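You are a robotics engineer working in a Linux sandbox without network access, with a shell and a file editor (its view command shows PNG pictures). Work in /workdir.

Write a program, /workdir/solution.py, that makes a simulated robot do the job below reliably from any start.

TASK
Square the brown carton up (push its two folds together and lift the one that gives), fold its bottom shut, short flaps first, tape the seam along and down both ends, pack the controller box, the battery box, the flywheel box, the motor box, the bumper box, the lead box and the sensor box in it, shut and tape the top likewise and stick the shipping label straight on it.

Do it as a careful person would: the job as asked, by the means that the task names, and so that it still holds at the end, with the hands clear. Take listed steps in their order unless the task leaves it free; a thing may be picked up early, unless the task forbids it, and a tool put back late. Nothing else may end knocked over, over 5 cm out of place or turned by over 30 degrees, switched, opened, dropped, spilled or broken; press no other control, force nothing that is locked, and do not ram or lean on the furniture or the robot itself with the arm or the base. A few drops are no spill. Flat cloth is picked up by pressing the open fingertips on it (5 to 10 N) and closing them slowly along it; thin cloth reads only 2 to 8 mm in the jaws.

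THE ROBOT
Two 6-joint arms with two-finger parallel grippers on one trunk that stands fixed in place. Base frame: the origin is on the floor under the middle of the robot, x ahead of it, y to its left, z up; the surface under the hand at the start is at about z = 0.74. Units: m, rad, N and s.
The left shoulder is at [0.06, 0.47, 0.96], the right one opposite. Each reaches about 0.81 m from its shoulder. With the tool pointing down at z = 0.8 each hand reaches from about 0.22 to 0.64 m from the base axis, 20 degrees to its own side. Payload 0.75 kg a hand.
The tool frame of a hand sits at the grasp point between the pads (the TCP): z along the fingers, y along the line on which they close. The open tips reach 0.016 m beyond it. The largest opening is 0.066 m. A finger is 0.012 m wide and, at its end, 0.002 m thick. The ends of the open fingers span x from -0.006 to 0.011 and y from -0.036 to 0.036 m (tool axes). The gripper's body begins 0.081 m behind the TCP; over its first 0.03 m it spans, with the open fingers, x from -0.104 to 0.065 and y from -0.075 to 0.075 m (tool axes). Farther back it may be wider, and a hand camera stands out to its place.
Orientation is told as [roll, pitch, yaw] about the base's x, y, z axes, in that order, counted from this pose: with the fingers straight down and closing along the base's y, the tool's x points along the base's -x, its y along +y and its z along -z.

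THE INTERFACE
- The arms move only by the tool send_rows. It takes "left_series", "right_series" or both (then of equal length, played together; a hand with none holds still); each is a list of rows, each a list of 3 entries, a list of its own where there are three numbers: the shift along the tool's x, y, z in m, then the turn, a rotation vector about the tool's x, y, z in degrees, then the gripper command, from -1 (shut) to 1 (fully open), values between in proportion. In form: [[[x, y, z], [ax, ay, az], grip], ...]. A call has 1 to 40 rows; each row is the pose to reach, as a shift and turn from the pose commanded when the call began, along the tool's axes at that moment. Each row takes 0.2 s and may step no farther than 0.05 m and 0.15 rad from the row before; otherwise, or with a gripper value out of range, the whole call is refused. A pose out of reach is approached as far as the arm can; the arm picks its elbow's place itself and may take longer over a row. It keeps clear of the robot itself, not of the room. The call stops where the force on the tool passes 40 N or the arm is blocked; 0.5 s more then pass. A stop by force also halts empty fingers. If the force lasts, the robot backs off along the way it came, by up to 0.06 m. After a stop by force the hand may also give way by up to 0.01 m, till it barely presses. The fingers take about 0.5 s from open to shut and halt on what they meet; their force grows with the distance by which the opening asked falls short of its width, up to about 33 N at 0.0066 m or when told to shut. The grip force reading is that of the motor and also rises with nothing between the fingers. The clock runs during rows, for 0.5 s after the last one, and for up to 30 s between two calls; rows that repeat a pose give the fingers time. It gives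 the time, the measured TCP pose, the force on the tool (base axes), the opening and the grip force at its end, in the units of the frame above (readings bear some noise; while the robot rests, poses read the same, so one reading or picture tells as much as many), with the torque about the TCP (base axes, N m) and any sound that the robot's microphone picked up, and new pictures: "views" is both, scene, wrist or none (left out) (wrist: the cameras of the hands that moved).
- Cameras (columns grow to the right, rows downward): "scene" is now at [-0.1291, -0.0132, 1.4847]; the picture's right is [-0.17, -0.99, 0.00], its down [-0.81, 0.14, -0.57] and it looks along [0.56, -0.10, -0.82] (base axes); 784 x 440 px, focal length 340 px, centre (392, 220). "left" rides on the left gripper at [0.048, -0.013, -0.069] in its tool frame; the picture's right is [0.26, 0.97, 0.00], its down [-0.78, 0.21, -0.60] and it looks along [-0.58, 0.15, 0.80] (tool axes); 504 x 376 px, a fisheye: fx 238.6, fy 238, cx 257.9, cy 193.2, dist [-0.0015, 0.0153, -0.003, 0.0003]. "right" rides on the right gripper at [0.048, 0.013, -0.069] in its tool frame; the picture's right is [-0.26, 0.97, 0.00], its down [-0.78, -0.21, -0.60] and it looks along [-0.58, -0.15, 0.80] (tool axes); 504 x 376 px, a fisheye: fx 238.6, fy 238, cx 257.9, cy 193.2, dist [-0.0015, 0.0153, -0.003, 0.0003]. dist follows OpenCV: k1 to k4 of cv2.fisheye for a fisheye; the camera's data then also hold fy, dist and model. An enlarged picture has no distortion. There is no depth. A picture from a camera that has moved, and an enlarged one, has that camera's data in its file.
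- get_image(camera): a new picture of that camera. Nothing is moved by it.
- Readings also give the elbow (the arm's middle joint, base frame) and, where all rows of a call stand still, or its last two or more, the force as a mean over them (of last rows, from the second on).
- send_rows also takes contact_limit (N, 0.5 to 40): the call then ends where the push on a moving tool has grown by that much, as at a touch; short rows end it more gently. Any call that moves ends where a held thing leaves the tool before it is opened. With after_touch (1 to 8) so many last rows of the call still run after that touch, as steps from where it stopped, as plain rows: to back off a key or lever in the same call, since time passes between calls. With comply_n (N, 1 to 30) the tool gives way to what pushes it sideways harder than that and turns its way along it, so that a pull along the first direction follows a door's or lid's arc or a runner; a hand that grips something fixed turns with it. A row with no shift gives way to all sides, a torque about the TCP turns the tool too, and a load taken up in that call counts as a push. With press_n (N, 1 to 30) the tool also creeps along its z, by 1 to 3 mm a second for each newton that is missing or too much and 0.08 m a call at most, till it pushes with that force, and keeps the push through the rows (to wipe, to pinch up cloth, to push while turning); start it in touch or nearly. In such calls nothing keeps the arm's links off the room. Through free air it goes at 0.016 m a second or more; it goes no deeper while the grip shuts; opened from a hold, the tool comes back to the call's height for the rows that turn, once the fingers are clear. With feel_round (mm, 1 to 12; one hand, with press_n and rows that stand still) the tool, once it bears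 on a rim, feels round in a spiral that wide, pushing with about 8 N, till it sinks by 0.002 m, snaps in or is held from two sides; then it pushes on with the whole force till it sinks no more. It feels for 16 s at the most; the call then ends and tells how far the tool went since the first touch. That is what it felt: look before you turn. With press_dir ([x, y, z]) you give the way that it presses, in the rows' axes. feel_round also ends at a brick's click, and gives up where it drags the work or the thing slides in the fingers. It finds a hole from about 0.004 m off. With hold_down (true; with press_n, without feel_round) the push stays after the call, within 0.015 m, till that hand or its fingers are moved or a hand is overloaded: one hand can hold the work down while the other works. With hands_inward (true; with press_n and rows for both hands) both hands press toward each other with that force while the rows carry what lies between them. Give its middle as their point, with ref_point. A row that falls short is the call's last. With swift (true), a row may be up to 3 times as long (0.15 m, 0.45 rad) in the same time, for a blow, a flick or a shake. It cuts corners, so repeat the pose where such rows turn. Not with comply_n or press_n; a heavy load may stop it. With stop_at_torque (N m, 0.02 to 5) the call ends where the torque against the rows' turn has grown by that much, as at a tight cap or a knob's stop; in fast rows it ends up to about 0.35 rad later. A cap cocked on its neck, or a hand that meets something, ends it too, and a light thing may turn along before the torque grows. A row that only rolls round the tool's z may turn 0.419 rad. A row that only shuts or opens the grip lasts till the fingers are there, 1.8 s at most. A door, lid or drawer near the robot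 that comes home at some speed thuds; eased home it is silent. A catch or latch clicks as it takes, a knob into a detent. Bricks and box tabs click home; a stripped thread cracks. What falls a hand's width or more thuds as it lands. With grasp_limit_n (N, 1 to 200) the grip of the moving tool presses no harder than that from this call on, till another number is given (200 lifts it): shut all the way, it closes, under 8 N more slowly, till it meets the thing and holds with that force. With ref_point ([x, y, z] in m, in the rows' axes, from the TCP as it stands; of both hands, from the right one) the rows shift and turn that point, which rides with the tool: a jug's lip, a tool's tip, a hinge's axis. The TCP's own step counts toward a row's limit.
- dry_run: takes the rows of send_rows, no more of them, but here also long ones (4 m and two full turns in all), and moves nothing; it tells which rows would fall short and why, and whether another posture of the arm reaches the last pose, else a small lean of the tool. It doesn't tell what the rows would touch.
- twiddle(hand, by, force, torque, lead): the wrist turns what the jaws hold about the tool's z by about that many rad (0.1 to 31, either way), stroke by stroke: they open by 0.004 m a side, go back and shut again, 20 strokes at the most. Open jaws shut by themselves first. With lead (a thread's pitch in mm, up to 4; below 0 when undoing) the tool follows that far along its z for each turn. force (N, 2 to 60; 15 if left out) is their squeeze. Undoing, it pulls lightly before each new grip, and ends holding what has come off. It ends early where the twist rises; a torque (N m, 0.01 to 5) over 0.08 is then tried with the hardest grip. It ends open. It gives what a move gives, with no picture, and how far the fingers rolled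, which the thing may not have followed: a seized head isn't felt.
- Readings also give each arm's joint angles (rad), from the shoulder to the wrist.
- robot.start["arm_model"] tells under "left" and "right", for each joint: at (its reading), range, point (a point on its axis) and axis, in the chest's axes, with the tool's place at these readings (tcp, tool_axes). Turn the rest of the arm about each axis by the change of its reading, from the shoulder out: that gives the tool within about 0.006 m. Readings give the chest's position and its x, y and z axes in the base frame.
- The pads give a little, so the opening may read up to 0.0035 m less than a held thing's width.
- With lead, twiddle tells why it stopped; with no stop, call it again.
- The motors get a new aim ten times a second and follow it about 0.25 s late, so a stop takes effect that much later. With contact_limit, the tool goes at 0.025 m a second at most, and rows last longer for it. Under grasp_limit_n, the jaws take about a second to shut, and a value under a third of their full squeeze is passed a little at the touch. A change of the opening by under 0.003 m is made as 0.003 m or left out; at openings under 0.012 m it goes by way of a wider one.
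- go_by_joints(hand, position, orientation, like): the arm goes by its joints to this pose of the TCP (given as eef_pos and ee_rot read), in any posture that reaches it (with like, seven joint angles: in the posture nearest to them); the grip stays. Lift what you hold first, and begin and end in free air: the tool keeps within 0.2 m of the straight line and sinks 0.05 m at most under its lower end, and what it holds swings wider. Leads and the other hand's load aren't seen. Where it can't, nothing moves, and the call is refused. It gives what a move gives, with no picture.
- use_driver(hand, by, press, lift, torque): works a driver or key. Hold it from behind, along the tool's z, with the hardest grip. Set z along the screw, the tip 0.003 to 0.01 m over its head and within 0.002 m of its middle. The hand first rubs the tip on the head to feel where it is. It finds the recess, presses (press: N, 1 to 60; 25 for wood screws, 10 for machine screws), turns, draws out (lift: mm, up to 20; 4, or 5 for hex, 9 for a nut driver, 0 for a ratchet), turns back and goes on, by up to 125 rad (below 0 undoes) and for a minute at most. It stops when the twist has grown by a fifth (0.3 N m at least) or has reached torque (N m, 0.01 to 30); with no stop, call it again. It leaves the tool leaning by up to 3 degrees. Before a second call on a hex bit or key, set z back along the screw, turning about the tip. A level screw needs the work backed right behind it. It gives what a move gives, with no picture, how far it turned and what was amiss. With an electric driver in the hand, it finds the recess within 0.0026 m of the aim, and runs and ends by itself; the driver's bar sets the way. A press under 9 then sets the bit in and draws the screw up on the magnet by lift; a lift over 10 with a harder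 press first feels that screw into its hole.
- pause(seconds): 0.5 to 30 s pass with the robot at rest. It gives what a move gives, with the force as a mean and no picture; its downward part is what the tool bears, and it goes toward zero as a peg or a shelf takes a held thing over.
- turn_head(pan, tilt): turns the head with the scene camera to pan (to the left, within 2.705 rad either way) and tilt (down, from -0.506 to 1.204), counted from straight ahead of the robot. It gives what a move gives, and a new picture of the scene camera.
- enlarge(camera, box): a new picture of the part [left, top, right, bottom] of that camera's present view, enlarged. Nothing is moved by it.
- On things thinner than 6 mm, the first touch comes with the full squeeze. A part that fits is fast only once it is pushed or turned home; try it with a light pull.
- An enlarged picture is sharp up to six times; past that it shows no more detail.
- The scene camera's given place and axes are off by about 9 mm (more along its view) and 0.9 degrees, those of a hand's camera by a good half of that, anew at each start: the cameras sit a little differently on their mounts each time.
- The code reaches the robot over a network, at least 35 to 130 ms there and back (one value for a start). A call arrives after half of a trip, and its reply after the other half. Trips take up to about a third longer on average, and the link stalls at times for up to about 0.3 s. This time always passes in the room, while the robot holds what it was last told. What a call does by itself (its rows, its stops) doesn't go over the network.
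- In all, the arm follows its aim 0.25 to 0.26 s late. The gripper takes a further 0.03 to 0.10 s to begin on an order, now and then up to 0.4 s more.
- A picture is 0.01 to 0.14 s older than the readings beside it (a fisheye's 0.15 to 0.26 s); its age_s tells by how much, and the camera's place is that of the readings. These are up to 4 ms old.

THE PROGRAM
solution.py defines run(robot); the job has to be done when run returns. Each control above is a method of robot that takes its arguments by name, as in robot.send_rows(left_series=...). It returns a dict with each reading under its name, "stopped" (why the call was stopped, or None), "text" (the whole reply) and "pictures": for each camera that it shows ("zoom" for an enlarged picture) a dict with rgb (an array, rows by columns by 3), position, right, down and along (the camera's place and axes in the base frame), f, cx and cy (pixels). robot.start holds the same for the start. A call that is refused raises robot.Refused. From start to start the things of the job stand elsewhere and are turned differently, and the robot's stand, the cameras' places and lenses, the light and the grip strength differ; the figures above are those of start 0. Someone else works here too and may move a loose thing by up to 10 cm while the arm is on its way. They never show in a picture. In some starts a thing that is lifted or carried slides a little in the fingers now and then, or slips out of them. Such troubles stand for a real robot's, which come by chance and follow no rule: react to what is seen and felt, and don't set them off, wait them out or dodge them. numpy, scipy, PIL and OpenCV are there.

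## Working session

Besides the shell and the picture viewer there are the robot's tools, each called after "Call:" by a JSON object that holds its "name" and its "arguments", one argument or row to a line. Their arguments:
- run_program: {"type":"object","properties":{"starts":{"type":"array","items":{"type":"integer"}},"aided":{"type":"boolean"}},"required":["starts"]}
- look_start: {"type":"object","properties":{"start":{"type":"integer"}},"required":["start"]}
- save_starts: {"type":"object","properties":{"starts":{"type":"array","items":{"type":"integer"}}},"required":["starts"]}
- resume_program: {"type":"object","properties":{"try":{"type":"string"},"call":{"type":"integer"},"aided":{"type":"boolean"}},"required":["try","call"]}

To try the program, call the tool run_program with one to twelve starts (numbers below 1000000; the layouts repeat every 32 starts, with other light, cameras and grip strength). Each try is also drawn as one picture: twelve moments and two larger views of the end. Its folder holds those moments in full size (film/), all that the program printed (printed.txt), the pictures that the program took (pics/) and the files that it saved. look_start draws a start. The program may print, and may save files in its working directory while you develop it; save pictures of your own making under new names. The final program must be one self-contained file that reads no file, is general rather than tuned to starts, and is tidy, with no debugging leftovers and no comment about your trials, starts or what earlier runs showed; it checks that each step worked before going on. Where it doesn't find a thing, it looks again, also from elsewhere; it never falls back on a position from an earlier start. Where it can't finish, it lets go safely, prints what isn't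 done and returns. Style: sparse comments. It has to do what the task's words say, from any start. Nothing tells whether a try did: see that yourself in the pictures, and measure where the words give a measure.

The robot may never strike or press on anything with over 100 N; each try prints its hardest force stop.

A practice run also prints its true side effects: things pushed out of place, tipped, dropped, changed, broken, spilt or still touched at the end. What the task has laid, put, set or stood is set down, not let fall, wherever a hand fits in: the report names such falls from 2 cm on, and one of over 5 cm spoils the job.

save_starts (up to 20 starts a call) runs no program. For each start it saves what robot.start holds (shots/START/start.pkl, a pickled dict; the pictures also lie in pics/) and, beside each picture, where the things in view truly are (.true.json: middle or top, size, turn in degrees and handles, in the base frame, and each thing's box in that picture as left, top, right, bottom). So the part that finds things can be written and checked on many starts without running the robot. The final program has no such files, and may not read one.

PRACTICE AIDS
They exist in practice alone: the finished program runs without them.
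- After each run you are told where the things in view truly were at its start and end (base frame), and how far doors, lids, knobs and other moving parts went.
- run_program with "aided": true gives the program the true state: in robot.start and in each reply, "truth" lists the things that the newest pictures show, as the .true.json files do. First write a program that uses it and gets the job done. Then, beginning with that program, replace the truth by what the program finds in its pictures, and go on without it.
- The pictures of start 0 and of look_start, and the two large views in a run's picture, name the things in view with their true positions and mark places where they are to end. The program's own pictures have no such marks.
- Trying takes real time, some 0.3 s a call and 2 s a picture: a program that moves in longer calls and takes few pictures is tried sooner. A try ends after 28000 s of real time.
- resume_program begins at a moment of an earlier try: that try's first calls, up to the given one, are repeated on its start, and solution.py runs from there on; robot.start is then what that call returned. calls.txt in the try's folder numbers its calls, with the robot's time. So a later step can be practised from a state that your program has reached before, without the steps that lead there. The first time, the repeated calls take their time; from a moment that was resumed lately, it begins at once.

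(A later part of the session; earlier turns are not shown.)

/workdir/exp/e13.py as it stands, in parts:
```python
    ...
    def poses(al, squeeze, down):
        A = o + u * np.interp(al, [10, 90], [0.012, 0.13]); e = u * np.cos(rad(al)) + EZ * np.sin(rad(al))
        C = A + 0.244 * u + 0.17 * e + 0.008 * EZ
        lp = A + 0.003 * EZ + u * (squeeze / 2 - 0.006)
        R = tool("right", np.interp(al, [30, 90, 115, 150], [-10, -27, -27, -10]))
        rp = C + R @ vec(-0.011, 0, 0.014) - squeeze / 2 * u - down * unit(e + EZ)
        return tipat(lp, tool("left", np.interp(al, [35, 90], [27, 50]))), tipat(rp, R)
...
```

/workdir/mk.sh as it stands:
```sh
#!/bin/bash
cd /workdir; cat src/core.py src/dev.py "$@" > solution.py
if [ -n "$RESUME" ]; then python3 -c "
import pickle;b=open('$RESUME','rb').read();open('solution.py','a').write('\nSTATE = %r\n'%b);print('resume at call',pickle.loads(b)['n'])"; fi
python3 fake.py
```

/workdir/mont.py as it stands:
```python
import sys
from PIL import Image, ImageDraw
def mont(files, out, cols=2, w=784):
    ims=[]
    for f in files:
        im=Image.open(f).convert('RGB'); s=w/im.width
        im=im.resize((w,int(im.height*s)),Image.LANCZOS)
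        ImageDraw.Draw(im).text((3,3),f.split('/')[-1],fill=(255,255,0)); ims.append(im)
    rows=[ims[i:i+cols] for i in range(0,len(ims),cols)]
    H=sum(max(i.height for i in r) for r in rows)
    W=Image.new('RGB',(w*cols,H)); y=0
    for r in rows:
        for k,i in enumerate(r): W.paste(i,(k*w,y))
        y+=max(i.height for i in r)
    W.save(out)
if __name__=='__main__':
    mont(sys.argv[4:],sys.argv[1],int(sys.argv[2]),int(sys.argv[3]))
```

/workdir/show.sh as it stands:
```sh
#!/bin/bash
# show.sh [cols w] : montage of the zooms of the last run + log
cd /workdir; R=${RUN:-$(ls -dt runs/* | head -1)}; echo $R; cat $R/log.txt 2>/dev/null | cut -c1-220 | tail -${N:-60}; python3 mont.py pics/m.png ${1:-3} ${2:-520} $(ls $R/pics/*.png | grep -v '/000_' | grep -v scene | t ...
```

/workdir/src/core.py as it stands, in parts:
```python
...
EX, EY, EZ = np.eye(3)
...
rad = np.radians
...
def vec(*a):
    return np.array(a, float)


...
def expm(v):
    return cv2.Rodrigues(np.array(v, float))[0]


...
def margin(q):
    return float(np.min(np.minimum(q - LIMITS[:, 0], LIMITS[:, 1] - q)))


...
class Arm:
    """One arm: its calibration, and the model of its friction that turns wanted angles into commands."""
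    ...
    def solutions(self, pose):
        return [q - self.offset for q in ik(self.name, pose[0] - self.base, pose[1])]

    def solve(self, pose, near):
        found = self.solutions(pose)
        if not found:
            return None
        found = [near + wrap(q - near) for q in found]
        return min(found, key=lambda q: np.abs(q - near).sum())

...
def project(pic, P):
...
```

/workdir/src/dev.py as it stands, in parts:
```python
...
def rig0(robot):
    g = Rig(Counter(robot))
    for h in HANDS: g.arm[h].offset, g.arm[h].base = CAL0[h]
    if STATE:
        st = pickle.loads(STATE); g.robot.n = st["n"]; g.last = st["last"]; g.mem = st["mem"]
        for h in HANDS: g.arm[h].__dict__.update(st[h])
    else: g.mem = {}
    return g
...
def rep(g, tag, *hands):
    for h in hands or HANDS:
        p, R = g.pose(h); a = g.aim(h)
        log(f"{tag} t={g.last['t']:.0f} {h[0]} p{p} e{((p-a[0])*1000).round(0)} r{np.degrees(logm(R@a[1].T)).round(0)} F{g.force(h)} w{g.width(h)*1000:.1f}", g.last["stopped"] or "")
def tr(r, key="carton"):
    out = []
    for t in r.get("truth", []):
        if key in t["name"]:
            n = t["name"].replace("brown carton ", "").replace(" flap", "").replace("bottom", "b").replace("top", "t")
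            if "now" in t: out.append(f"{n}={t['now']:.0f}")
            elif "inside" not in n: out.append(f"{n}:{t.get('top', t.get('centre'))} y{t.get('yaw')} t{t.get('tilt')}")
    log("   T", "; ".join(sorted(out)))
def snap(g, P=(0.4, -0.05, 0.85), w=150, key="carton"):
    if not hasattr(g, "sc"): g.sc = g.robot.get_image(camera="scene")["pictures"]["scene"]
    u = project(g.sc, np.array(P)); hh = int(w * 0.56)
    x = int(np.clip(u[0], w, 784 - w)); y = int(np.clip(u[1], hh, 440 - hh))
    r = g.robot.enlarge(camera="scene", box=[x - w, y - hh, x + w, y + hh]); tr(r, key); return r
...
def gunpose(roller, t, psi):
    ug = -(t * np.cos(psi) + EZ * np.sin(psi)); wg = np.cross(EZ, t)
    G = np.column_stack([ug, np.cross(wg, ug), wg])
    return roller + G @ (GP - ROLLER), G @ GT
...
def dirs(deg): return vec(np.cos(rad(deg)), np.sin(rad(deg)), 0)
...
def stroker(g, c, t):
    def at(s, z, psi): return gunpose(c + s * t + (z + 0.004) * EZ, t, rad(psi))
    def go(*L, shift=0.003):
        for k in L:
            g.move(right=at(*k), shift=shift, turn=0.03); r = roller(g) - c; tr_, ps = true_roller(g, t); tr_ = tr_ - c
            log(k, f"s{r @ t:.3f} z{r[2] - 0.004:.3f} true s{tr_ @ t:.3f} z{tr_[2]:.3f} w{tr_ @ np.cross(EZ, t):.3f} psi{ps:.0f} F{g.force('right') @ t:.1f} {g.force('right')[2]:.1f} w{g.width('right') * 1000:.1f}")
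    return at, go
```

Call:
{"name": "resume_program", "arguments": {
  "try": "043_start0",
  "call": 213,
  "aided": true
}}

```text
start 0: the program ran to its end; ended at 554 s after 21 calls; force stops 0; side effects: sp gun is still touched; sp carton left is still touched; picture: runs/045_start0/film.png
truly, at the start (base frame, m): controller box middle [0.504, 0.351, 0.752], turned -90.0 degrees; brown carton inside top [0.357, -0.026, 0.828], turned -94.0 degrees; battery box middle [0.346, 0.275, 0.756], turned 169.0 degrees; flywheel box middle [0.573, -0.086, 0.75], turned 89.0 degrees; motor box middle [0.469, 0.225, 0.759], turned -131.0 degrees; bumper box middle [0.613, 0.326, 0.754], turned -10.0 degrees; lead box middle [0.589, -0.2, 0.753], turned 131.0 degrees; sensor box middle [0.63, 0.07, 0.751], turned 156.0 degrees; shipping label middle [0.682, -0.331, 0.815], turned -88.0 degrees; brown carton front bottom flap middle [0.308, -0.022, 0.742], turned to 0.0 degrees (shut 90.0, open 0.0); brown carton back bottom flap middle [0.295, -0.191, 0.752], turned to 0.0 degrees (shut 90.0, open 0.0); brown carton left bottom flap middle [0.315, 0.013, 0.749], turned to 0.0 degrees (shut 90.0, open 0.0); brown carton back wall middle [0.388, -0.199, 0.752], turned to 178.0 degrees (shut 90.0, open 0.0); brown carton left wall middle [0.404, 0.006, 0.749], turned to 2.0 degrees (shut 90.0, open 0.0); brown carton left top flap middle [0.494, -0.001, 0.749], turned to 0.0 degrees (shut 90.0, open 0.0); brown carton front top flap middle [0.495, -0.037, 0.742], turned to 0.0 degrees (shut 90.0, open 0.0)
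truly, at the end (base frame, m): brown carton middle [0.411, -0.02, 0.876], turned -163.0 degrees; controller box middle [0.504, 0.351, 0.752], turned -90.0 degrees; brown carton inside top [0.437, -0.102, 0.921], turned -163.0 degrees; battery box middle [0.346, 0.275, 0.756], turned 169.0 degrees; flywheel box middle [0.592, -0.079, 0.75], turned 98.0 degrees; motor box middle [0.469, 0.225, 0.759], turned -131.0 degrees; bumper box middle [0.613, 0.326, 0.754], turned -10.0 degrees; lead box middle [0.589, -0.2, 0.753], turned 131.0 degrees; sensor box middle [0.63, 0.07, 0.751], turned 156.0 degrees; shipping label middle [0.682, -0.331, 0.815], turned -88.0 degrees; brown carton left wall middle [0.553, -0.066, 0.876], turned to 89.3 degrees (shut 90.0, open 0.0); red tape gun middle [0.117, -0.203, 0.902], turned 25.0 degrees; brown carton left bottom flap middle [0.511, -0.079, 0.923], turned to 89.7 degrees (shut 90.0, open 0.0); brown carton left top flap middle [0.553, -0.066, 0.787], turned to 0.2 degrees (shut 90.0, open 0.0); brown carton front bottom flap middle [0.424, -0.061, 0.927], turned to 89.7 degrees (shut 90.0, open 0.0); brown carton back bottom flap middle [0.449, -0.145, 0.927], turned to 89.8 degrees (shut 90.0, open 0.0)
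truly, parts that move: brown carton front bottom flap turns from 90 (shut) to 0 (open) degrees: 0 at the start, 0 to 89.8 on the way, 89.7 at the end; brown carton back bottom flap turns from 90 (shut) to 0 (open) degrees: 0 at the start, 0 to 90 on the way, 89.8 at the end; brown carton left bottom flap turns from 90 (shut) to 0 (open) degrees: 0 at the start, 0 to 89.7 on the way, 89.7 at the end; brown carton back wall turns from 90 (shut) to 0 (open) degrees: 178 at the start, 178 to 178 on the way, 178 at the end; brown carton left wall turns from 90 (shut) to 0 (open) degrees: 2 at the start, 2 to 89.3 on the way, 89.3 at the end; brown carton left top flap turns from 90 (shut) to 0 (open) degrees: 0 at the start, -0.1 to 0.2 on the way, 0.2 at the end; brown carton front top flap turns from 90 (shut) to 0 (open) degrees: 0 at the start, 0 to 0 on the way, 0 at the end; brown carton right wall turns from 90 (shut) to 0 (open) degrees: 89.3 at the start, 89.3 to 89.3 on the way, 89.3 at the end
```

```bash
cd /workdir; M=3 ./show.sh 3 600
```

```text
runs/045_start0
(-0.14, -0.06, 140) s-0.145 z-0.060 true s-0.142 z-0.063 w0.007 psi139 F-4.5 5.2 w21.6
(-0.05, -0.06, 140) s-0.058 z-0.059 true s-0.089 z-0.094 w0.011 psi124 F-8.5 11.5 w25.4
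(-0.07, -0.05, 150) s-0.077 z-0.038 true s-0.096 z-0.065 w0.010 psi139 F-11.1 23.7 w24.1
   T back b=90; brown carton:[0.388, -0.028, 0.876] y-160.0 t90; front b=90; left b=90; left t=0; left wall=89
{'name': 'brown carton inside', 'top': [0.417, -0.11, 0.921], 'size': [0.228, 0.158], 'yaw': -160.0}
(-0.16, -0.025, 165) s-0.161 z-0.014 true s-0.167 z0.001 w0.011 psi170 F-0.8 8.1 w21.8
CK rev 218
(-0.14, -0.025, 165) s-0.146 z-0.015 true s-0.153 z-0.003 w0.012 psi168 F-11.0 15.1 w21.7
(-0.135, -0.025, 165) s-0.141 z-0.015 true s-0.148 z-0.003 w0.013 psi168 F-10.7 14.9 w21.7
(-0.13, -0.025, 165) s-0.135 z-0.014 true s-0.143 z-0.003 w0.014 psi168 F-10.3 15.9 w21.7
(-0.125, -0.025, 165) s-0.130 z-0.016 true s-0.138 z-0.008 w0.014 psi167 F-9.6 11.9 w21.6
(-0.12, -0.025, 165) s-0.122 z-0.014 true s-0.129 z-0.003 w0.015 psi168 F-3.8 7.3 w21.6
(-0.115, -0.025, 165) s-0.116 z-0.016 true s-0.125 z-0.005 w0.017 psi168 F-4.7 7.2 w21.6
(-0.11, -0.025, 165) s-0.112 z-0.017 true s-0.121 z-0.007 w0.018 psi167 F-4.5 7.2 w21.6
   T 
x t=545 l p[ 0.582 -0.029  0.914] e[2. 2. 6.] r[-1. -0.  0.] F[ 2.3 -0.2 -0.4] w0.0 
(-0.11, -0.015, 165) s-0.111 z-0.018 true s-0.119 z-0.009 w0.018 psi165 F1.0 -6.1 w21.6
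(-0.11, -0.005, 165) s-0.111 z-0.010 true s-0.119 z-0.003 w0.017 psi164 F0.4 -6.2 w21.6
(-0.11, -0.025, 165) s-0.111 z-0.016 true s-0.120 z-0.008 w0.017 psi167 F-3.4 7.7 w21.6
(-0.11, -0.045, 165) s-0.113 z-0.022 true s-0.123 z-0.002 w0.016 psi172 F-10.1 25.6 w22.1
   T 
x t=552 l p[ 0.583 -0.028  0.914] e[3. 3. 6.] r[-1. -0.  0.] F[0.7 0.3 0. ] w0.0 
   T back b=90; brown carton:[0.412, -0.02, 0.876] y-163.0 t90; front b=90; left b=90; left t=0; left wall=89
(-0.17, -0.045, 160) s-0.166 z-0.033 true s-0.173 z0.009 w0.015 psi173 F4.2 0.5 w23.7
   T 
```

View /workdir/pics/m.png

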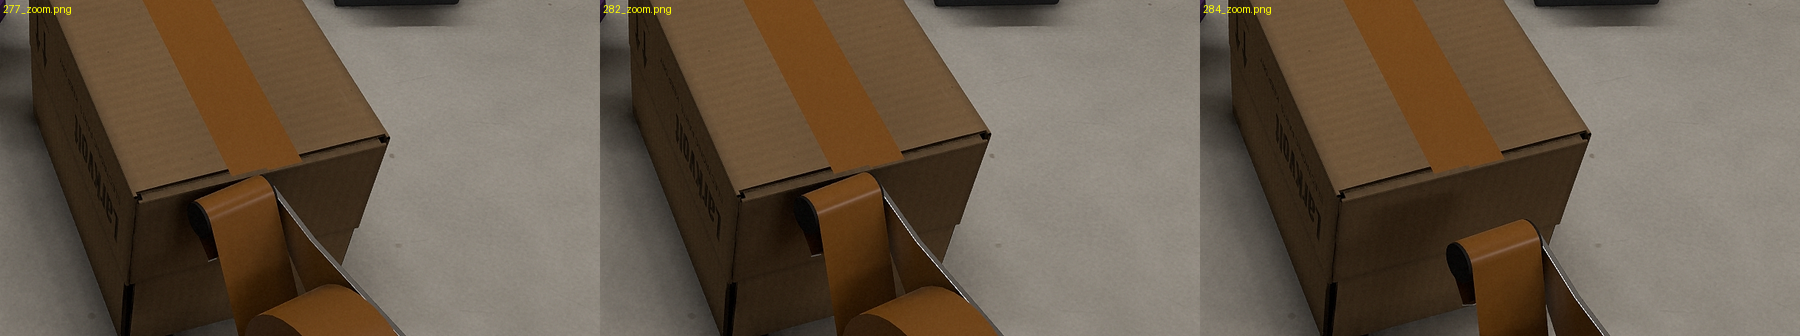

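```bash
cd /workdir; python3 - <<'E'
s=open('src/dev.py').read()
s=s.replace('''psi{ps:.0f} F''','''psi{ps:.0f} {[(k_['yaw'], k_['tilt']) for k_ in g.last.get('truth', []) if 'tape gun' in k_['name']]} F''')
open('src/dev.py','w').write(s)
E
cat > exp/e28.py <<'E'
def run(robot):
    g = rig0(robot); robot = g.robot
    t = dirs(202); c = vec(0.374, -0.129, 0.931)
    def look(): snap(g, c + 0.12 * t - 0.0 * EZ, 70, "brown carton wall")
    at, go = stroker(g, c, -t)
    go((-0.16, -0.012, 135), shift=0.01)
    go(*[(s, -0.012, 135) for s in (-0.14, -0.133, -0.126, -0.12, -0.115)]); look(); rep(g, "x", "left")
    go((-0.115, -0.005, 135), (-0.115, 0.002, 135), (-0.115, -0.02, 135), (-0.115, -0.035, 135)); look(); rep(g, "x", "left"); tr(g.last)
    go((-0.17, -0.035, 135), shift=0.01); look()
E
RESUME=runs/043_start0/rev.pkl ./mk.sh exp/e28.py
```

```text
resume at call 213
fake ok 11 calls 540 s
```

Call:
{"name": "resume_program", "arguments": {
  "try": "043_start0",
  "call": 213,
  "aided": true
}}

```text
start 0: the program ran to its end; ended at 540 s after 15 calls; force stops 0; side effects: sp gun is still touched; sp carton left is still touched; picture: runs/046_start0/film.png
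truly, at the start (base frame, m): controller box middle [0.504, 0.351, 0.752], turned -90.0 degrees; brown carton inside top [0.357, -0.026, 0.828], turned -94.0 degrees; battery box middle [0.346, 0.275, 0.756], turned 169.0 degrees; flywheel box middle [0.573, -0.086, 0.75], turned 89.0 degrees; motor box middle [0.469, 0.225, 0.759], turned -131.0 degrees; bumper box middle [0.613, 0.326, 0.754], turned -10.0 degrees; lead box middle [0.589, -0.2, 0.753], turned 131.0 degrees; sensor box middle [0.63, 0.07, 0.751], turned 156.0 degrees; shipping label middle [0.682, -0.331, 0.815], turned -88.0 degrees; brown carton front bottom flap middle [0.308, -0.022, 0.742], turned to 0.0 degrees (shut 90.0, open 0.0); brown carton back bottom flap middle [0.295, -0.191, 0.752], turned to 0.0 degrees (shut 90.0, open 0.0); brown carton left bottom flap middle [0.315, 0.013, 0.749], turned to 0.0 degrees (shut 90.0, open 0.0); brown carton back wall middle [0.388, -0.199, 0.752], turned to 178.0 degrees (shut 90.0, open 0.0); brown carton left wall middle [0.404, 0.006, 0.749], turned to 2.0 degrees (shut 90.0, open 0.0); brown carton left top flap middle [0.494, -0.001, 0.749], turned to 0.0 degrees (shut 90.0, open 0.0); brown carton front top flap middle [0.495, -0.037, 0.742], turned to 0.0 degrees (shut 90.0, open 0.0)
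truly, at the end (base frame, m): brown carton middle [0.344, -0.05, 0.876], turned -157.0 degrees; controller box middle [0.504, 0.351, 0.752], turned -90.0 degrees; brown carton inside top [0.378, -0.129, 0.921], turned -157.0 degrees; battery box middle [0.346, 0.275, 0.756], turned 169.0 degrees; flywheel box middle [0.576, -0.086, 0.75], turned 84.0 degrees; motor box middle [0.469, 0.225, 0.759], turned -131.0 degrees; bumper box middle [0.613, 0.326, 0.754], turned -10.0 degrees; lead box middle [0.589, -0.2, 0.753], turned 131.0 degrees; sensor box middle [0.63, 0.07, 0.751], turned 156.0 degrees; shipping label middle [0.682, -0.331, 0.815], turned -88.0 degrees; brown carton left wall middle [0.489, -0.082, 0.876], turned to 89.3 degrees (shut 90.0, open 0.0); brown carton left bottom flap middle [0.449, -0.099, 0.923], turned to 89.7 degrees (shut 90.0, open 0.0); red tape gun middle [0.087, -0.238, 0.949], turned 22.0 degrees; brown carton left top flap middle [0.489, -0.082, 0.787], turned to -0.1 degrees (shut 90.0, open 0.0); brown carton back bottom flap middle [0.393, -0.171, 0.927], turned to 89.9 degrees (shut 90.0, open 0.0); brown carton front bottom flap middle [0.361, -0.089, 0.927], turned to 89.7 degrees (shut 90.0, open 0.0)
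truly, parts that move: brown carton front bottom flap turns from 90 (shut) to 0 (open) degrees: 0 at the start, 0 to 89.8 on the way, 89.7 at the end; brown carton back bottom flap turns from 90 (shut) to 0 (open) degrees: 0 at the start, 0 to 90 on the way, 89.9 at the end; brown carton left bottom flap turns from 90 (shut) to 0 (open) degrees: 0 at the start, 0 to 89.7 on the way, 89.7 at the end; brown carton back wall turns from 90 (shut) to 0 (open) degrees: 178 at the start, 178 to 178 on the way, 178 at the end; brown carton left wall turns from 90 (shut) to 0 (open) degrees: 2 at the start, 2 to 89.3 on the way, 89.3 at the end; brown carton left top flap turns from 90 (shut) to 0 (open) degrees: 0 at the start, -0.1 to 0 on the way, -0.1 at the end; brown carton front top flap turns from 90 (shut) to 0 (open) degrees: 0 at the start, 0 to 0 on the way, 0 at the end
```

```bash
cd /workdir; M=3 ./show.sh 3 600
```

```text
runs/046_start0
(-0.16, -0.012, 135) s-0.165 z-0.015 true s-0.161 z-0.016 w0.009 psi134 [(23.0, 90)] F-0.1 -7.0 w21.6
(-0.14, -0.012, 135) s-0.144 z-0.014 true s-0.139 z-0.014 w0.008 psi135 [(23.0, 89)] F-0.9 -5.4 w21.6
(-0.133, -0.012, 135) s-0.141 z-0.017 true s-0.137 z-0.018 w0.009 psi133 [(23.0, 89)] F-3.5 -4.4 w21.6
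(-0.126, -0.012, 135) s-0.135 z-0.018 true s-0.133 z-0.022 w0.008 psi132 [(23.0, 89)] F-4.8 -3.6 w21.6
   #218 send_rows: heard: rip
(-0.12, -0.012, 135) s-0.131 z-0.020 true s-0.131 z-0.026 w0.008 psi131 [(23.0, 89)] F-5.9 -3.4 w21.6
(-0.115, -0.012, 135) s-0.127 z-0.020 true s-0.130 z-0.029 w0.008 psi129 [(23.0, 90)] F-7.1 -3.4 w21.8
   T 
x t=532 l p[ 0.509 -0.076  0.924] e[ 6.  4. 15.] r[-1. -1.  0.] F[ 4.5  0.3 -1.1] w0.0 
(-0.115, -0.005, 135) s-0.127 z-0.015 true s-0.129 z-0.024 w0.008 psi129 [(22.0, 90)] F-4.1 -7.8 w21.8
(-0.115, 0.002, 135) s-0.127 z-0.009 true s-0.128 z-0.018 w0.006 psi129 [(22.0, 90)] F-3.4 -6.7 w21.8
(-0.115, -0.02, 135) s-0.127 z-0.028 true s-0.127 z-0.037 w0.006 psi130 [(22.0, 90)] F-4.0 -1.6 w21.8
(-0.115, -0.035, 135) s-0.127 z-0.044 true s-0.128 z-0.053 w0.006 psi130 [(22.0, 90)] F-4.1 -2.0 w21.8
   T 
x t=538 l p[ 0.509 -0.076  0.924] e[ 6.  4. 16.] r[-2. -1.  0.] F[ 4.5  0.1 -0.3] w0.0 
   T back b=90; brown carton:[0.348, -0.047, 0.877] y-157.0 t90; front b=90; left b=90; left t=-0; left wall=89
   #227 send_rows: heard: snap
(-0.17, -0.035, 135) s-0.176 z-0.039 true s-0.176 z-0.047 w0.006 psi131 [(22.0, 90)] F-0.2 -5.2 w21.8
   T 
```

View /workdir/pics/m.png

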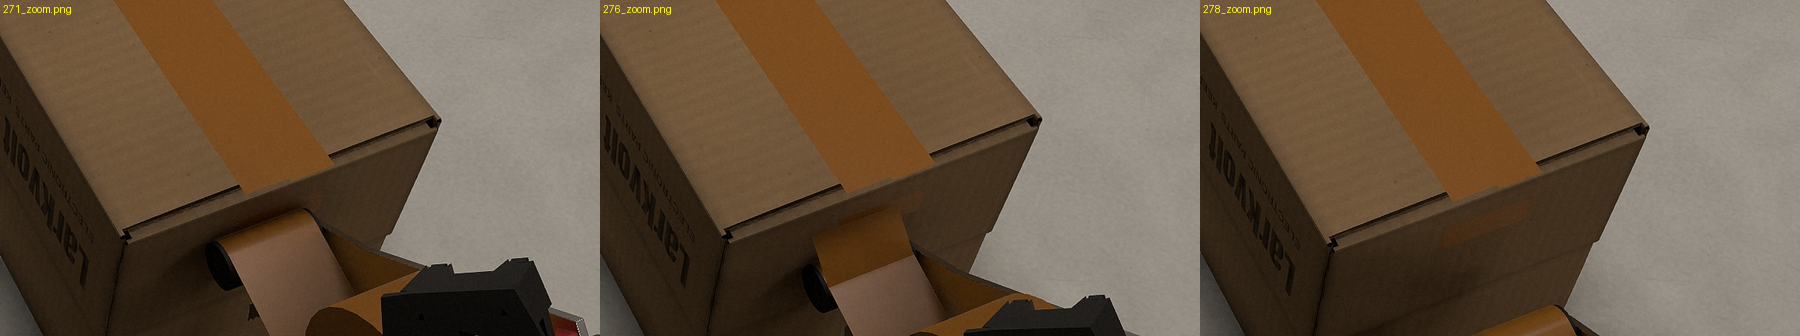

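```bash
cd /workdir
cat tools.py; cat > exp/e28.py <<'E'
def run(robot):
    g = rig0(robot); robot = g.robot
    t = dirs(202); c = vec(0.374, -0.129, 0.931)
    def look(): snap(g, c + 0.12 * t - 0.0 * EZ, 70, "brown carton wall")
    at, go = stroker(g, c, -t)
    go((-0.16, -0.045, 135), shift=0.01)
    for s in (-0.133, -0.126, -0.119, -0.112):
        go(*[(s, z, 135) for z in (-0.045, -0.03, -0.018, -0.006, 0.006)]); go((-0.15, 0.0, 135), (-0.15, -0.05, 135), shift=0.01); look()
    go((-0.19, -0.045, 135), shift=0.01); look()
E
RESUME=runs/043_start0/rev.pkl ./mk.sh exp/e28.py
```

```text
exec(open('/workdir/src/base0.py').read())
from PIL import Image
def load(f):
    d=json.load(open(f.replace('.png','.json')))
    for k in ('position','right','down','along'): d[k]=np.array(d[k])
    d['rgb']=np.array(Image.open(f).convert('RGB')); return d
def ortho(pic,z,x0,x1,y0,y1,s):
    xs=np.arange(x1,x0,-s); ys=np.arange(y1,y0,-s)
    X,Y=np.meshgrid(xs,ys,indexing='ij'); uv=project(pic,np.stack([X,Y,X*0+z],-1)).astype(np.float32)
    im=cv2.remap(pic['rgb'],uv[...,0]-.5,uv[...,1]-.5,cv2.INTER_CUBIC)
    for x in np.arange(np.ceil(x0*50)/50,x1,0.02):
        r=int(round((x1-x)/s)); im[r:r+1,::6]=(0,255,255); cv2.putText(im,f'{x:.2f}',(0,r),0,0.35,(0,255,255))
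    for y in np.arange(np.ceil(y0*50)/50,y1,0.02):
        c=int(round((y1-y)/s)); im[::6,c:c+1]=(0,255,255); cv2.putText(im,f'{y:.2f}'[1:] if y<0 else f'{y:.2f}',(c,10),0,0.3,(0,255,255))
    return im
resume at call 213
fake ok 30 calls 576 s
```

Call:
{"name": "resume_program", "arguments": {
  "try": "043_start0",
  "call": 213,
  "aided": true
}}

```text
start 0: the program ran to its end; ended at 575 s after 36 calls; force stops 0; side effects: sp gun is still touched; sp carton left is still touched; picture: runs/047_start0/film.png
truly, at the start (base frame, m): controller box middle [0.504, 0.351, 0.752], turned -90.0 degrees; brown carton inside top [0.357, -0.026, 0.828], turned -94.0 degrees; battery box middle [0.346, 0.275, 0.756], turned 169.0 degrees; flywheel box middle [0.573, -0.086, 0.75], turned 89.0 degrees; motor box middle [0.469, 0.225, 0.759], turned -131.0 degrees; bumper box middle [0.613, 0.326, 0.754], turned -10.0 degrees; lead box middle [0.589, -0.2, 0.753], turned 131.0 degrees; sensor box middle [0.63, 0.07, 0.751], turned 156.0 degrees; shipping label middle [0.682, -0.331, 0.815], turned -88.0 degrees; brown carton front bottom flap middle [0.308, -0.022, 0.742], turned to 0.0 degrees (shut 90.0, open 0.0); brown carton back bottom flap middle [0.295, -0.191, 0.752], turned to 0.0 degrees (shut 90.0, open 0.0); brown carton left bottom flap middle [0.315, 0.013, 0.749], turned to 0.0 degrees (shut 90.0, open 0.0); brown carton back wall middle [0.388, -0.199, 0.752], turned to 178.0 degrees (shut 90.0, open 0.0); brown carton left wall middle [0.404, 0.006, 0.749], turned to 2.0 degrees (shut 90.0, open 0.0); brown carton left top flap middle [0.494, -0.001, 0.749], turned to 0.0 degrees (shut 90.0, open 0.0); brown carton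 front top flap middle [0.495, -0.037, 0.742], turned to 0.0 degrees (shut 90.0, open 0.0)
truly, at the end (base frame, m): brown carton middle [0.346, -0.048, 0.876], turned -157.0 degrees; controller box middle [0.504, 0.351, 0.752], turned -90.0 degrees; brown carton inside top [0.379, -0.128, 0.921], turned -157.0 degrees; battery box middle [0.346, 0.275, 0.756], turned 169.0 degrees; flywheel box middle [0.576, -0.086, 0.75], turned 84.0 degrees; motor box middle [0.469, 0.225, 0.759], turned -131.0 degrees; bumper box middle [0.613, 0.326, 0.754], turned -10.0 degrees; lead box middle [0.589, -0.2, 0.753], turned 131.0 degrees; sensor box middle [0.63, 0.07, 0.751], turned 156.0 degrees; shipping label middle [0.682, -0.331, 0.815], turned -88.0 degrees; brown carton left bottom flap middle [0.45, -0.098, 0.923], turned to 89.7 degrees (shut 90.0, open 0.0); brown carton left wall middle [0.491, -0.082, 0.876], turned to 89.2 degrees (shut 90.0, open 0.0); red tape gun middle [0.069, -0.247, 0.939], turned 21.0 degrees; brown carton back bottom flap middle [0.394, -0.169, 0.927], turned to 89.6 degrees (shut 90.0, open 0.0); brown carton front bottom flap middle [0.362, -0.088, 0.928], turned to 89.4 degrees (shut 90.0, open 0.0); brown carton left top flap middle [0.491, -0.082, 0.787], turned to -0.1 degrees (shut 90.0, open 0.0)
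truly, parts that move: brown carton front bottom flap turns from 90 (shut) to 0 (open) degrees: 0 at the start, 0 to 89.8 on the way, 89.4 at the end; brown carton back bottom flap turns from 90 (shut) to 0 (open) degrees: 0 at the start, 0 to 90 on the way, 89.6 at the end; brown carton left bottom flap turns from 90 (shut) to 0 (open) degrees: 0 at the start, 0 to 89.7 on the way, 89.7 at the end; brown carton back wall turns from 90 (shut) to 0 (open) degrees: 178 at the start, 178 to 178 on the way, 178 at the end; brown carton left wall turns from 90 (shut) to 0 (open) degrees: 2 at the start, 2 to 89.3 on the way, 89.2 at the end; brown carton left top flap turns from 90 (shut) to 0 (open) degrees: 0 at the start, -0.1 to 0 on the way, -0.1 at the end; brown carton front top flap turns from 90 (shut) to 0 (open) degrees: 0 at the start, 0 to 0 on the way, 0 at the end
```

```bash
cd /workdir; M=5 ./show.sh 3 600 | grep -v "^   T" | cut -c1-150
```

```text
runs/047_start0
(-0.16, -0.045, 135) s-0.164 z-0.048 true s-0.160 z-0.049 w0.008 psi134 [(23.0, 90)] F-0.2 -5.4 w21.6
(-0.133, -0.045, 135) s-0.140 z-0.050 true s-0.136 z-0.052 w0.008 psi133 [(23.0, 89)] F-3.2 -4.4 w21.6
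(-0.133, -0.03, 135) s-0.139 z-0.035 true s-0.137 z-0.038 w0.007 psi133 [(23.0, 90)] F-1.2 -6.3 w21.6
(-0.133, -0.018, 135) s-0.139 z-0.023 true s-0.136 z-0.026 w0.007 psi133 [(23.0, 90)] F-1.4 -6.6 w21.6
(-0.133, -0.006, 135) s-0.139 z-0.012 true s-0.136 z-0.014 w0.008 psi133 [(23.0, 90)] F-1.9 -6.9 w21.6
(-0.133, 0.006, 135) s-0.139 z0.001 true s-0.135 z-0.000 w0.007 psi134 [(23.0, 90)] F-1.4 -7.0 w21.6
(-0.15, 0.0, 135) s-0.156 z-0.004 true s-0.153 z-0.008 w0.006 psi133 [(23.0, 90)] F-0.3 -4.0 w21.6
(-0.15, -0.05, 135) s-0.156 z-0.053 true s-0.152 z-0.055 w0.006 psi134 [(23.0, 89)] F-0.7 -1.7 w21.6
(-0.126, -0.045, 135) s-0.135 z-0.052 true s-0.134 z-0.056 w0.008 psi132 [(23.0, 90)] F-3.1 -3.8 w21.6
(-0.126, -0.03, 135) s-0.135 z-0.038 true s-0.132 z-0.041 w0.007 psi132 [(23.0, 90)] F-3.2 -6.0 w21.6
(-0.126, -0.018, 135) s-0.134 z-0.025 true s-0.132 z-0.029 w0.007 psi132 [(23.0, 90)] F-2.3 -6.9 w21.6
(-0.126, -0.006, 135) s-0.134 z-0.013 true s-0.133 z-0.018 w0.007 psi132 [(23.0, 90)] F-2.7 -6.8 w21.6
(-0.126, 0.006, 135) s-0.134 z-0.001 true s-0.133 z-0.007 w0.007 psi131 [(23.0, 90)] F-1.8 -6.8 w21.6
(-0.15, 0.0, 135) s-0.156 z-0.005 true s-0.153 z-0.008 w0.006 psi133 [(23.0, 89)] F0.7 -3.9 w21.6
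(-0.15, -0.05, 135) s-0.156 z-0.053 true s-0.154 z-0.057 w0.007 psi133 [(23.0, 89)] F-0.1 -2.8 w21.6
(-0.119, -0.045, 135) s-0.130 z-0.054 true s-0.129 z-0.058 w0.008 psi131 [(23.0, 90)] F-4.6 -3.2 w21.6
(-0.119, -0.03, 135) s-0.129 z-0.040 true s-0.128 z-0.045 w0.007 psi131 [(22.0, 90)] F-3.9 -6.2 w21.7
(-0.119, -0.018, 135) s-0.129 z-0.027 true s-0.128 z-0.033 w0.007 psi131 [(22.0, 90)] F-2.7 -6.1 w21.7
(-0.119, -0.006, 135) s-0.129 z-0.016 true s-0.128 z-0.021 w0.007 psi131 [(22.0, 90)] F-3.0 -6.3 w21.7
(-0.119, 0.006, 135) s-0.129 z-0.003 true s-0.128 z-0.009 w0.007 psi131 [(22.0, 90)] F-3.6 -6.5 w21.7
(-0.15, 0.0, 135) s-0.155 z-0.004 true s-0.155 z-0.011 w0.005 psi132 [(22.0, 90)] F0.1 -3.7 w21.7
(-0.15, -0.05, 135) s-0.157 z-0.053 true s-0.156 z-0.059 w0.007 psi132 [(23.0, 89)] F-0.6 -1.8 w21.7
(-0.112, -0.045, 135) s-0.125 z-0.054 true s-0.126 z-0.062 w0.008 psi129 [(22.0, 90)] F-6.1 -4.2 w21.8
(-0.112, -0.03, 135) s-0.124 z-0.040 true s-0.126 z-0.049 w0.007 psi129 [(22.0, 90)] F-3.8 -6.8 w21.8
(-0.112, -0.018, 135) s-0.124 z-0.029 true s-0.127 z-0.040 w0.007 psi129 [(22.0, 90)] F-3.0 -7.2 w21.8
(-0.112, -0.006, 135) s-0.123 z-0.015 true s-0.126 z-0.025 w0.007 psi129 [(22.0, 90)] F-3.8 -6.4 w21.8
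(-0.112, 0.006, 135) s-0.124 z-0.004 true s-0.127 z-0.015 w0.007 psi129 [(22.0, 90)] F-3.9 -7.7 w21.8
(-0.15, 0.0, 135) s-0.156 z-0.004 true s-0.156 z-0.013 w0.006 psi131 [(21.0, 90)] F0.6 -4.9 w21.8
(-0.15, -0.05, 135) s-0.156 z-0.053 true s-0.157 z-0.062 w0.006 psi131 [(22.0, 90)] F0.2 -2.4 w21.8
(-0.19, -0.045, 135) s-0.196 z-0.049 true s-0.197 z-0.058 w0.005 psi131 [(21.0, 90)] F1.4 -6.0 w21.8
```

View /workdir/pics/m.png

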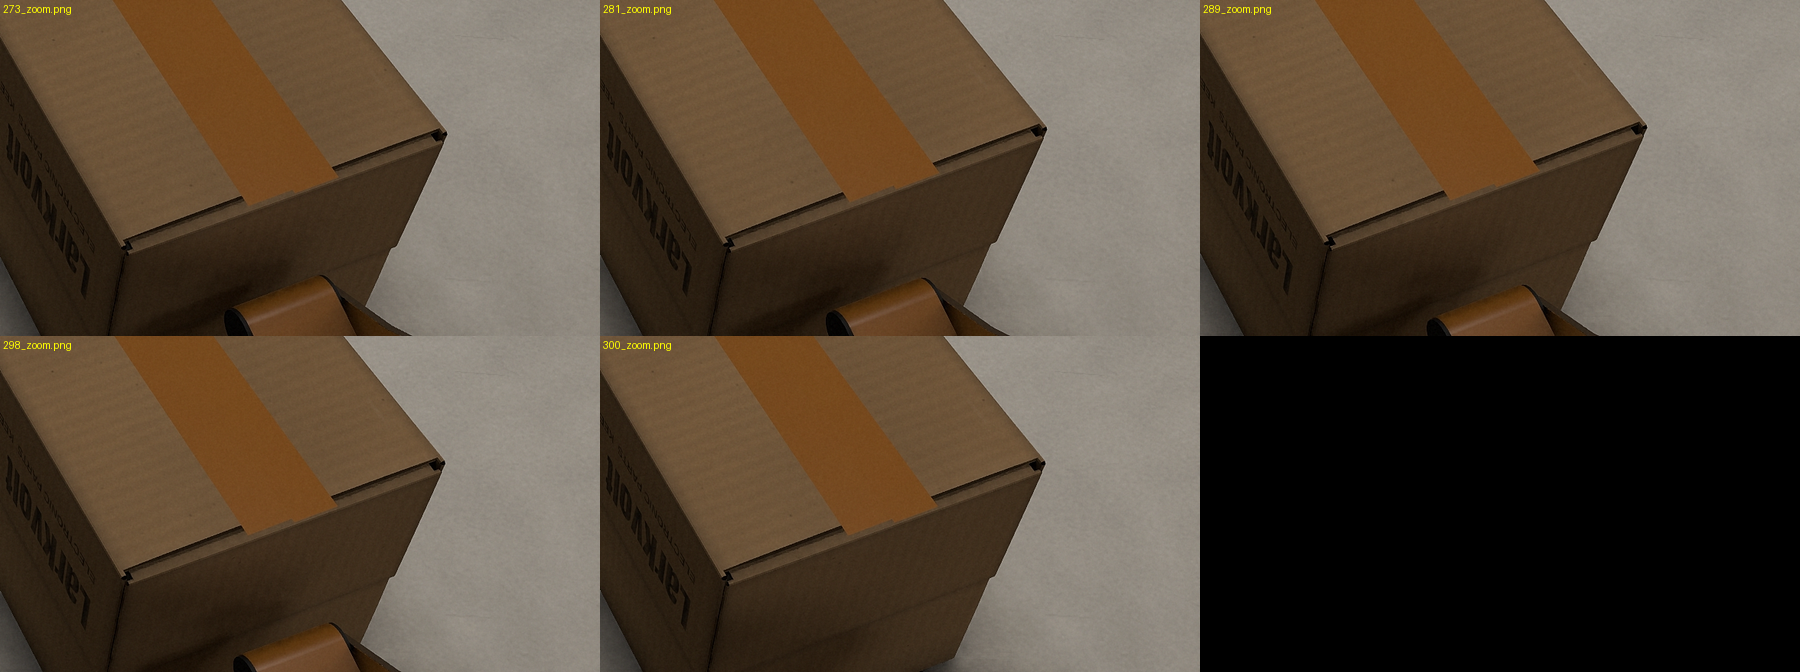

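```bash
cd /workdir; cat > tools.py <<'E'
import json
exec(open('/workdir/src/core.py').read()); exec(open('/workdir/src/dev.py').read())
from PIL import Image
def load(f):
    d=json.load(open(f.replace('.png','.json')))
    for k in ('position','right','down','along'): d[k]=np.array(d[k])
    d['rgb']=np.array(Image.open(f).convert('RGB')); return d
def plane(pic,o,a,b,A,B,s,grid=0.02,gain=1.0):
    """picture of the plane o + u a + v b; u to the right in A, v upward in B"""
    us=np.arange(A[0],A[1],s); vs=np.arange(B[1],B[0],-s)
    V,U=np.meshgrid(vs,us,indexing='ij'); uv=project(pic,o+U[...,None]*a+V[...,None]*b).astype(np.float32)
    im=np.clip(cv2.remap(pic['rgb'],uv[...,0]-.5,uv[...,1]-.5,cv2.INTER_CUBIC)*gain,0,255).astype(np.uint8)
    for v in np.arange(np.ceil(B[0]/grid)*grid,B[1],grid):
        r=int(round((B[1]-v)/s)); im[r:r+1,::6]=(0,255,255); cv2.putText(im,f'{v:.2f}',(0,r),0,0.35,(0,255,255))
    for u in np.arange(np.ceil(A[0]/grid)*grid,A[1],grid):
        c=int(round((u-A[0])/s)); im[::6,c:c+1]=(0,255,255); cv2.putText(im,f'{u:.2f}',(c,10),0,0.3,(0,255,255))
    return im
def ortho(pic,z,x0,x1,y0,y1,s): return plane(pic,vec(0,0,z),-EY,EX,(-y1,-y0),(x0,x1),s)
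E
python3 - <<'E'
exec(open('tools.py').read())
p=load('runs/046_start0/pics/278_zoom.png')
t=dirs(203); c=vec(.378,-.129,.931)
Image.fromarray(plane(p,c+.124*t,np.cross(EZ,t),EZ,(-.11,.11),(-.13,.04),.00025,.01,2.0)).save('pics/m.png')
E
```

```text
(no output)
```

View /workdir/pics/m.png

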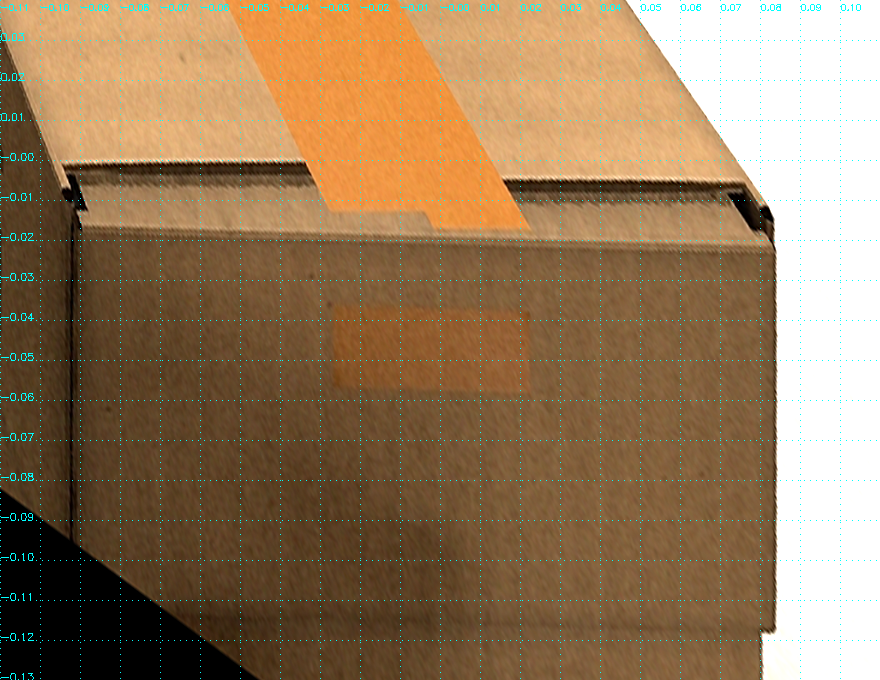

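```bash
cd /workdir
cat > an4.py <<'E'
exec(open('src/core.py').read()); exec(open('src/dev.py').read())
BODY = np.array([(0,0.075,-0.09),(0,-0.075,-0.09),(0,0.075,-0.12),(0,-0.075,-0.12),(-0.115,0.02,-0.09),(-0.115,-0.02,-0.09),(0.065,0,-0.08),(0,0,-0.2)])
def track(h, poses):
    best=(-9,None)
    A=Arm(h,np.zeros(6))
    deck=min(min(max(k[2]-0.845, k[0]-0.2) for k in p+BODY@R.T) for p,R in poses)
    for q in A.solutions(poses[0]):
        Q=[q]
        for p in poses[1:]:
            q=A.solve(p,Q[-1])
            if q is None: return -9,None
            Q.append(q)
        Q=np.array(Q)
        m=min(margin(q) for q in Q); m=min(m,np.abs(Q[:,4]).min()-0.15, Q[:,2].min()-0.45, deck*10)
        if m>best[0]: best=(m,Q)
    return best
def tw(roller,t,pt,pc):
    p,R=gunpose(roller,t,rad(pt)); return p, expm(np.cross(EZ,t)*-rad(pc-pt))@R
def stroke(c,t,top,a=(80,97),b=(35,15)):
    P=[]; e=0.134
    for z in np.linspace(-0.06,0.0,3): P.append(tw(c-e*t+(top+z)*EZ,t,*a))
    for s in np.linspace(-e,e,10): P.append(gunpose(c+s*t+(top+0.012)*EZ,t,rad(np.interp(s,[-e,e],[a[0],b[0]]))))
    for z in np.linspace(0,-0.06,4): P.append(tw(c+e*t+(top+z)*EZ,t,*b))
    return P
if __name__=="__main__":
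  for top in (0.845,0.93):
    print('top',top)
    for x in (0.32,0.36,0.40,0.44):
      for y in (0.0,-0.06,-0.12,-0.18,-0.24):
        L=[(a,track('right',stroke(vec(x,y,0),dirs(a),top))[0]) for a in range(90,221,10)]
        print(x,y,' '.join(f"{a}:{m:.2f}" for a,m in L if m>-0.05))
E
python3 an4.py
```

```text
top 0.845
0.32 0.0 
0.32 -0.06 
0.32 -0.12 190:-0.01
0.32 -0.18 180:-0.01 220:0.11
0.32 -0.24 100:0.03 190:-0.00 210:-0.05 220:0.14
0.36 0.0 
0.36 -0.06 180:-0.05
0.36 -0.12 170:-0.04 190:-0.04 200:-0.02
0.36 -0.18 180:-0.03 190:0.02 210:-0.04
0.36 -0.24 170:0.01 210:0.13 220:0.19
0.4 0.0 
0.4 -0.06 
0.4 -0.12 180:-0.03
0.4 -0.18 160:-0.00 190:-0.01
0.4 -0.24 170:-0.03 180:0.05 200:-0.04
0.44 0.0 
0.44 -0.06 
0.44 -0.12 
0.44 -0.18 
0.44 -0.24 150:-0.01 160:-0.04 180:0.01
top 0.93
0.32 0.0 
0.32 -0.06 
0.32 -0.12 
0.32 -0.18 
0.32 -0.24 100:0.01
0.36 0.0 
0.36 -0.06 
0.36 -0.12 
0.36 -0.18 
0.36 -0.24 
0.4 0.0 
0.4 -0.06 
0.4 -0.12 
0.4 -0.18 
0.4 -0.24 
0.44 0.0 
0.44 -0.06 
0.44 -0.12 
0.44 -0.18 
0.44 -0.24 
```

```bash
cd /workdir; cat > an7.py <<'E'
exec(open('an4.py').read().split('if __name__')[0])
def wall(c,t,top,e,a): return [tw(c+(e+d*np.sign(e))*t+(top+z)*EZ,t,*a) for d,z in ((0.03,-0.03),(0,-0.058),(0,-0.03),(0,0.0),(0.02,0.03))]
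for x,y in ((.36,-.05),(.42,-.05),(.36,-.12),(.42,-.12),(.36,-.19),(.42,-.19)):
    c=vec(x,y,0); print(x,y)
    for name,e,a in (('start140',-.134,(138,145)),('start100',-.134,(100,115)),('end35',.136,(35,18)),('end20',.136,(20,10))):
        L=[(d,min(track('right',wall(c,dirs(d),top,e,a))[0] for top in (.845,.931))) for d in range(0,241,10)]
        print('   ',name,' '.join(f"{d}:{m:.2f}" for d,m in L if m>0.0))
E
python3 an7.py
```

```text
0.36 -0.05
    start140 30:0.05 40:0.05 50:0.05 60:0.05 70:0.01 90:0.24 100:0.49 110:0.70 120:0.76 130:0.60 140:0.40
    start100 40:0.14 50:0.32 60:0.54 70:0.65 80:0.59 90:0.25 120:0.21 130:0.39 140:0.57 150:0.50
    end35 140:0.05 150:0.29 160:0.29 170:0.29 180:0.29 190:0.29 200:0.23 210:0.05 220:0.08 230:0.29 240:0.28
    end20 240:0.19
0.42 -0.05
    start140 20:0.00 30:0.05 40:0.05 50:0.05 60:0.05 70:0.05 90:0.30 100:0.53 110:0.69 120:0.63 130:0.44
    start100 30:0.07 40:0.27 50:0.48 60:0.73 70:0.72 80:0.44 90:0.10 110:0.06 120:0.26 130:0.45 140:0.48
    end35 140:0.20 150:0.29 160:0.29 170:0.29 180:0.29 190:0.29 210:0.14 220:0.27 230:0.49 240:0.29
    end20 230:0.15 240:0.25
0.36 -0.12
    start140 30:0.04 40:0.05 50:0.05 60:0.03 80:0.02 90:0.24 100:0.53 110:0.78 120:0.73 130:0.59 140:0.39
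    start100 40:0.15 50:0.32 60:0.54 70:0.47 80:0.44 110:0.20 120:0.39 130:0.55 140:0.69 150:0.62 160:0.17
    end35 130:0.15 140:0.29 150:0.29 160:0.29 170:0.29 180:0.29 190:0.23 220:0.09 230:0.12 240:0.05
    end20 240:0.04
0.42 -0.12
    start140 20:0.04 30:0.05 40:0.05 50:0.05 80:0.22 90:0.47 100:0.74 110:0.76 120:0.61 130:0.42
    start100 30:0.13 40:0.31 50:0.52 60:0.61 70:0.55 80:0.23 100:0.01 110:0.23 120:0.41 130:0.58 140:0.57 150:0.02
    end35 130:0.23 140:0.29 150:0.29 160:0.29 170:0.29 180:0.29 190:0.19 200:0.00 210:0.05 220:0.27 230:0.23 240:0.10
    end20 230:0.15 240:0.08
0.36 -0.19
    start140 80:0.05 90:0.24 100:0.64 110:0.80 120:0.70 130:0.55 140:0.36
    start100 40:0.12 50:0.28 60:0.39 70:0.32 80:0.12 100:0.24 110:0.43 120:0.57 130:0.71 140:0.74 150:0.66 160:0.29
    end35 120:0.17 130:0.29 140:0.29 150:0.29 160:0.29 170:0.29 180:0.27 190:0.03
    end20 
0.42 -0.19
    start140 20:0.04 30:0.05 40:0.05 70:0.05 80:0.30 90:0.56 100:0.78 110:0.72 120:0.57 130:0.37
    start100 20:0.02 30:0.16 40:0.33 50:0.54 60:0.45 70:0.37 100:0.24 110:0.42 120:0.58 130:0.66 140:0.59 150:0.12
    end35 120:0.21 130:0.29 140:0.29 150:0.29 160:0.29 170:0.29 180:0.18 210:0.12 220:0.09 230:0.02
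    end20 230:0.02
```

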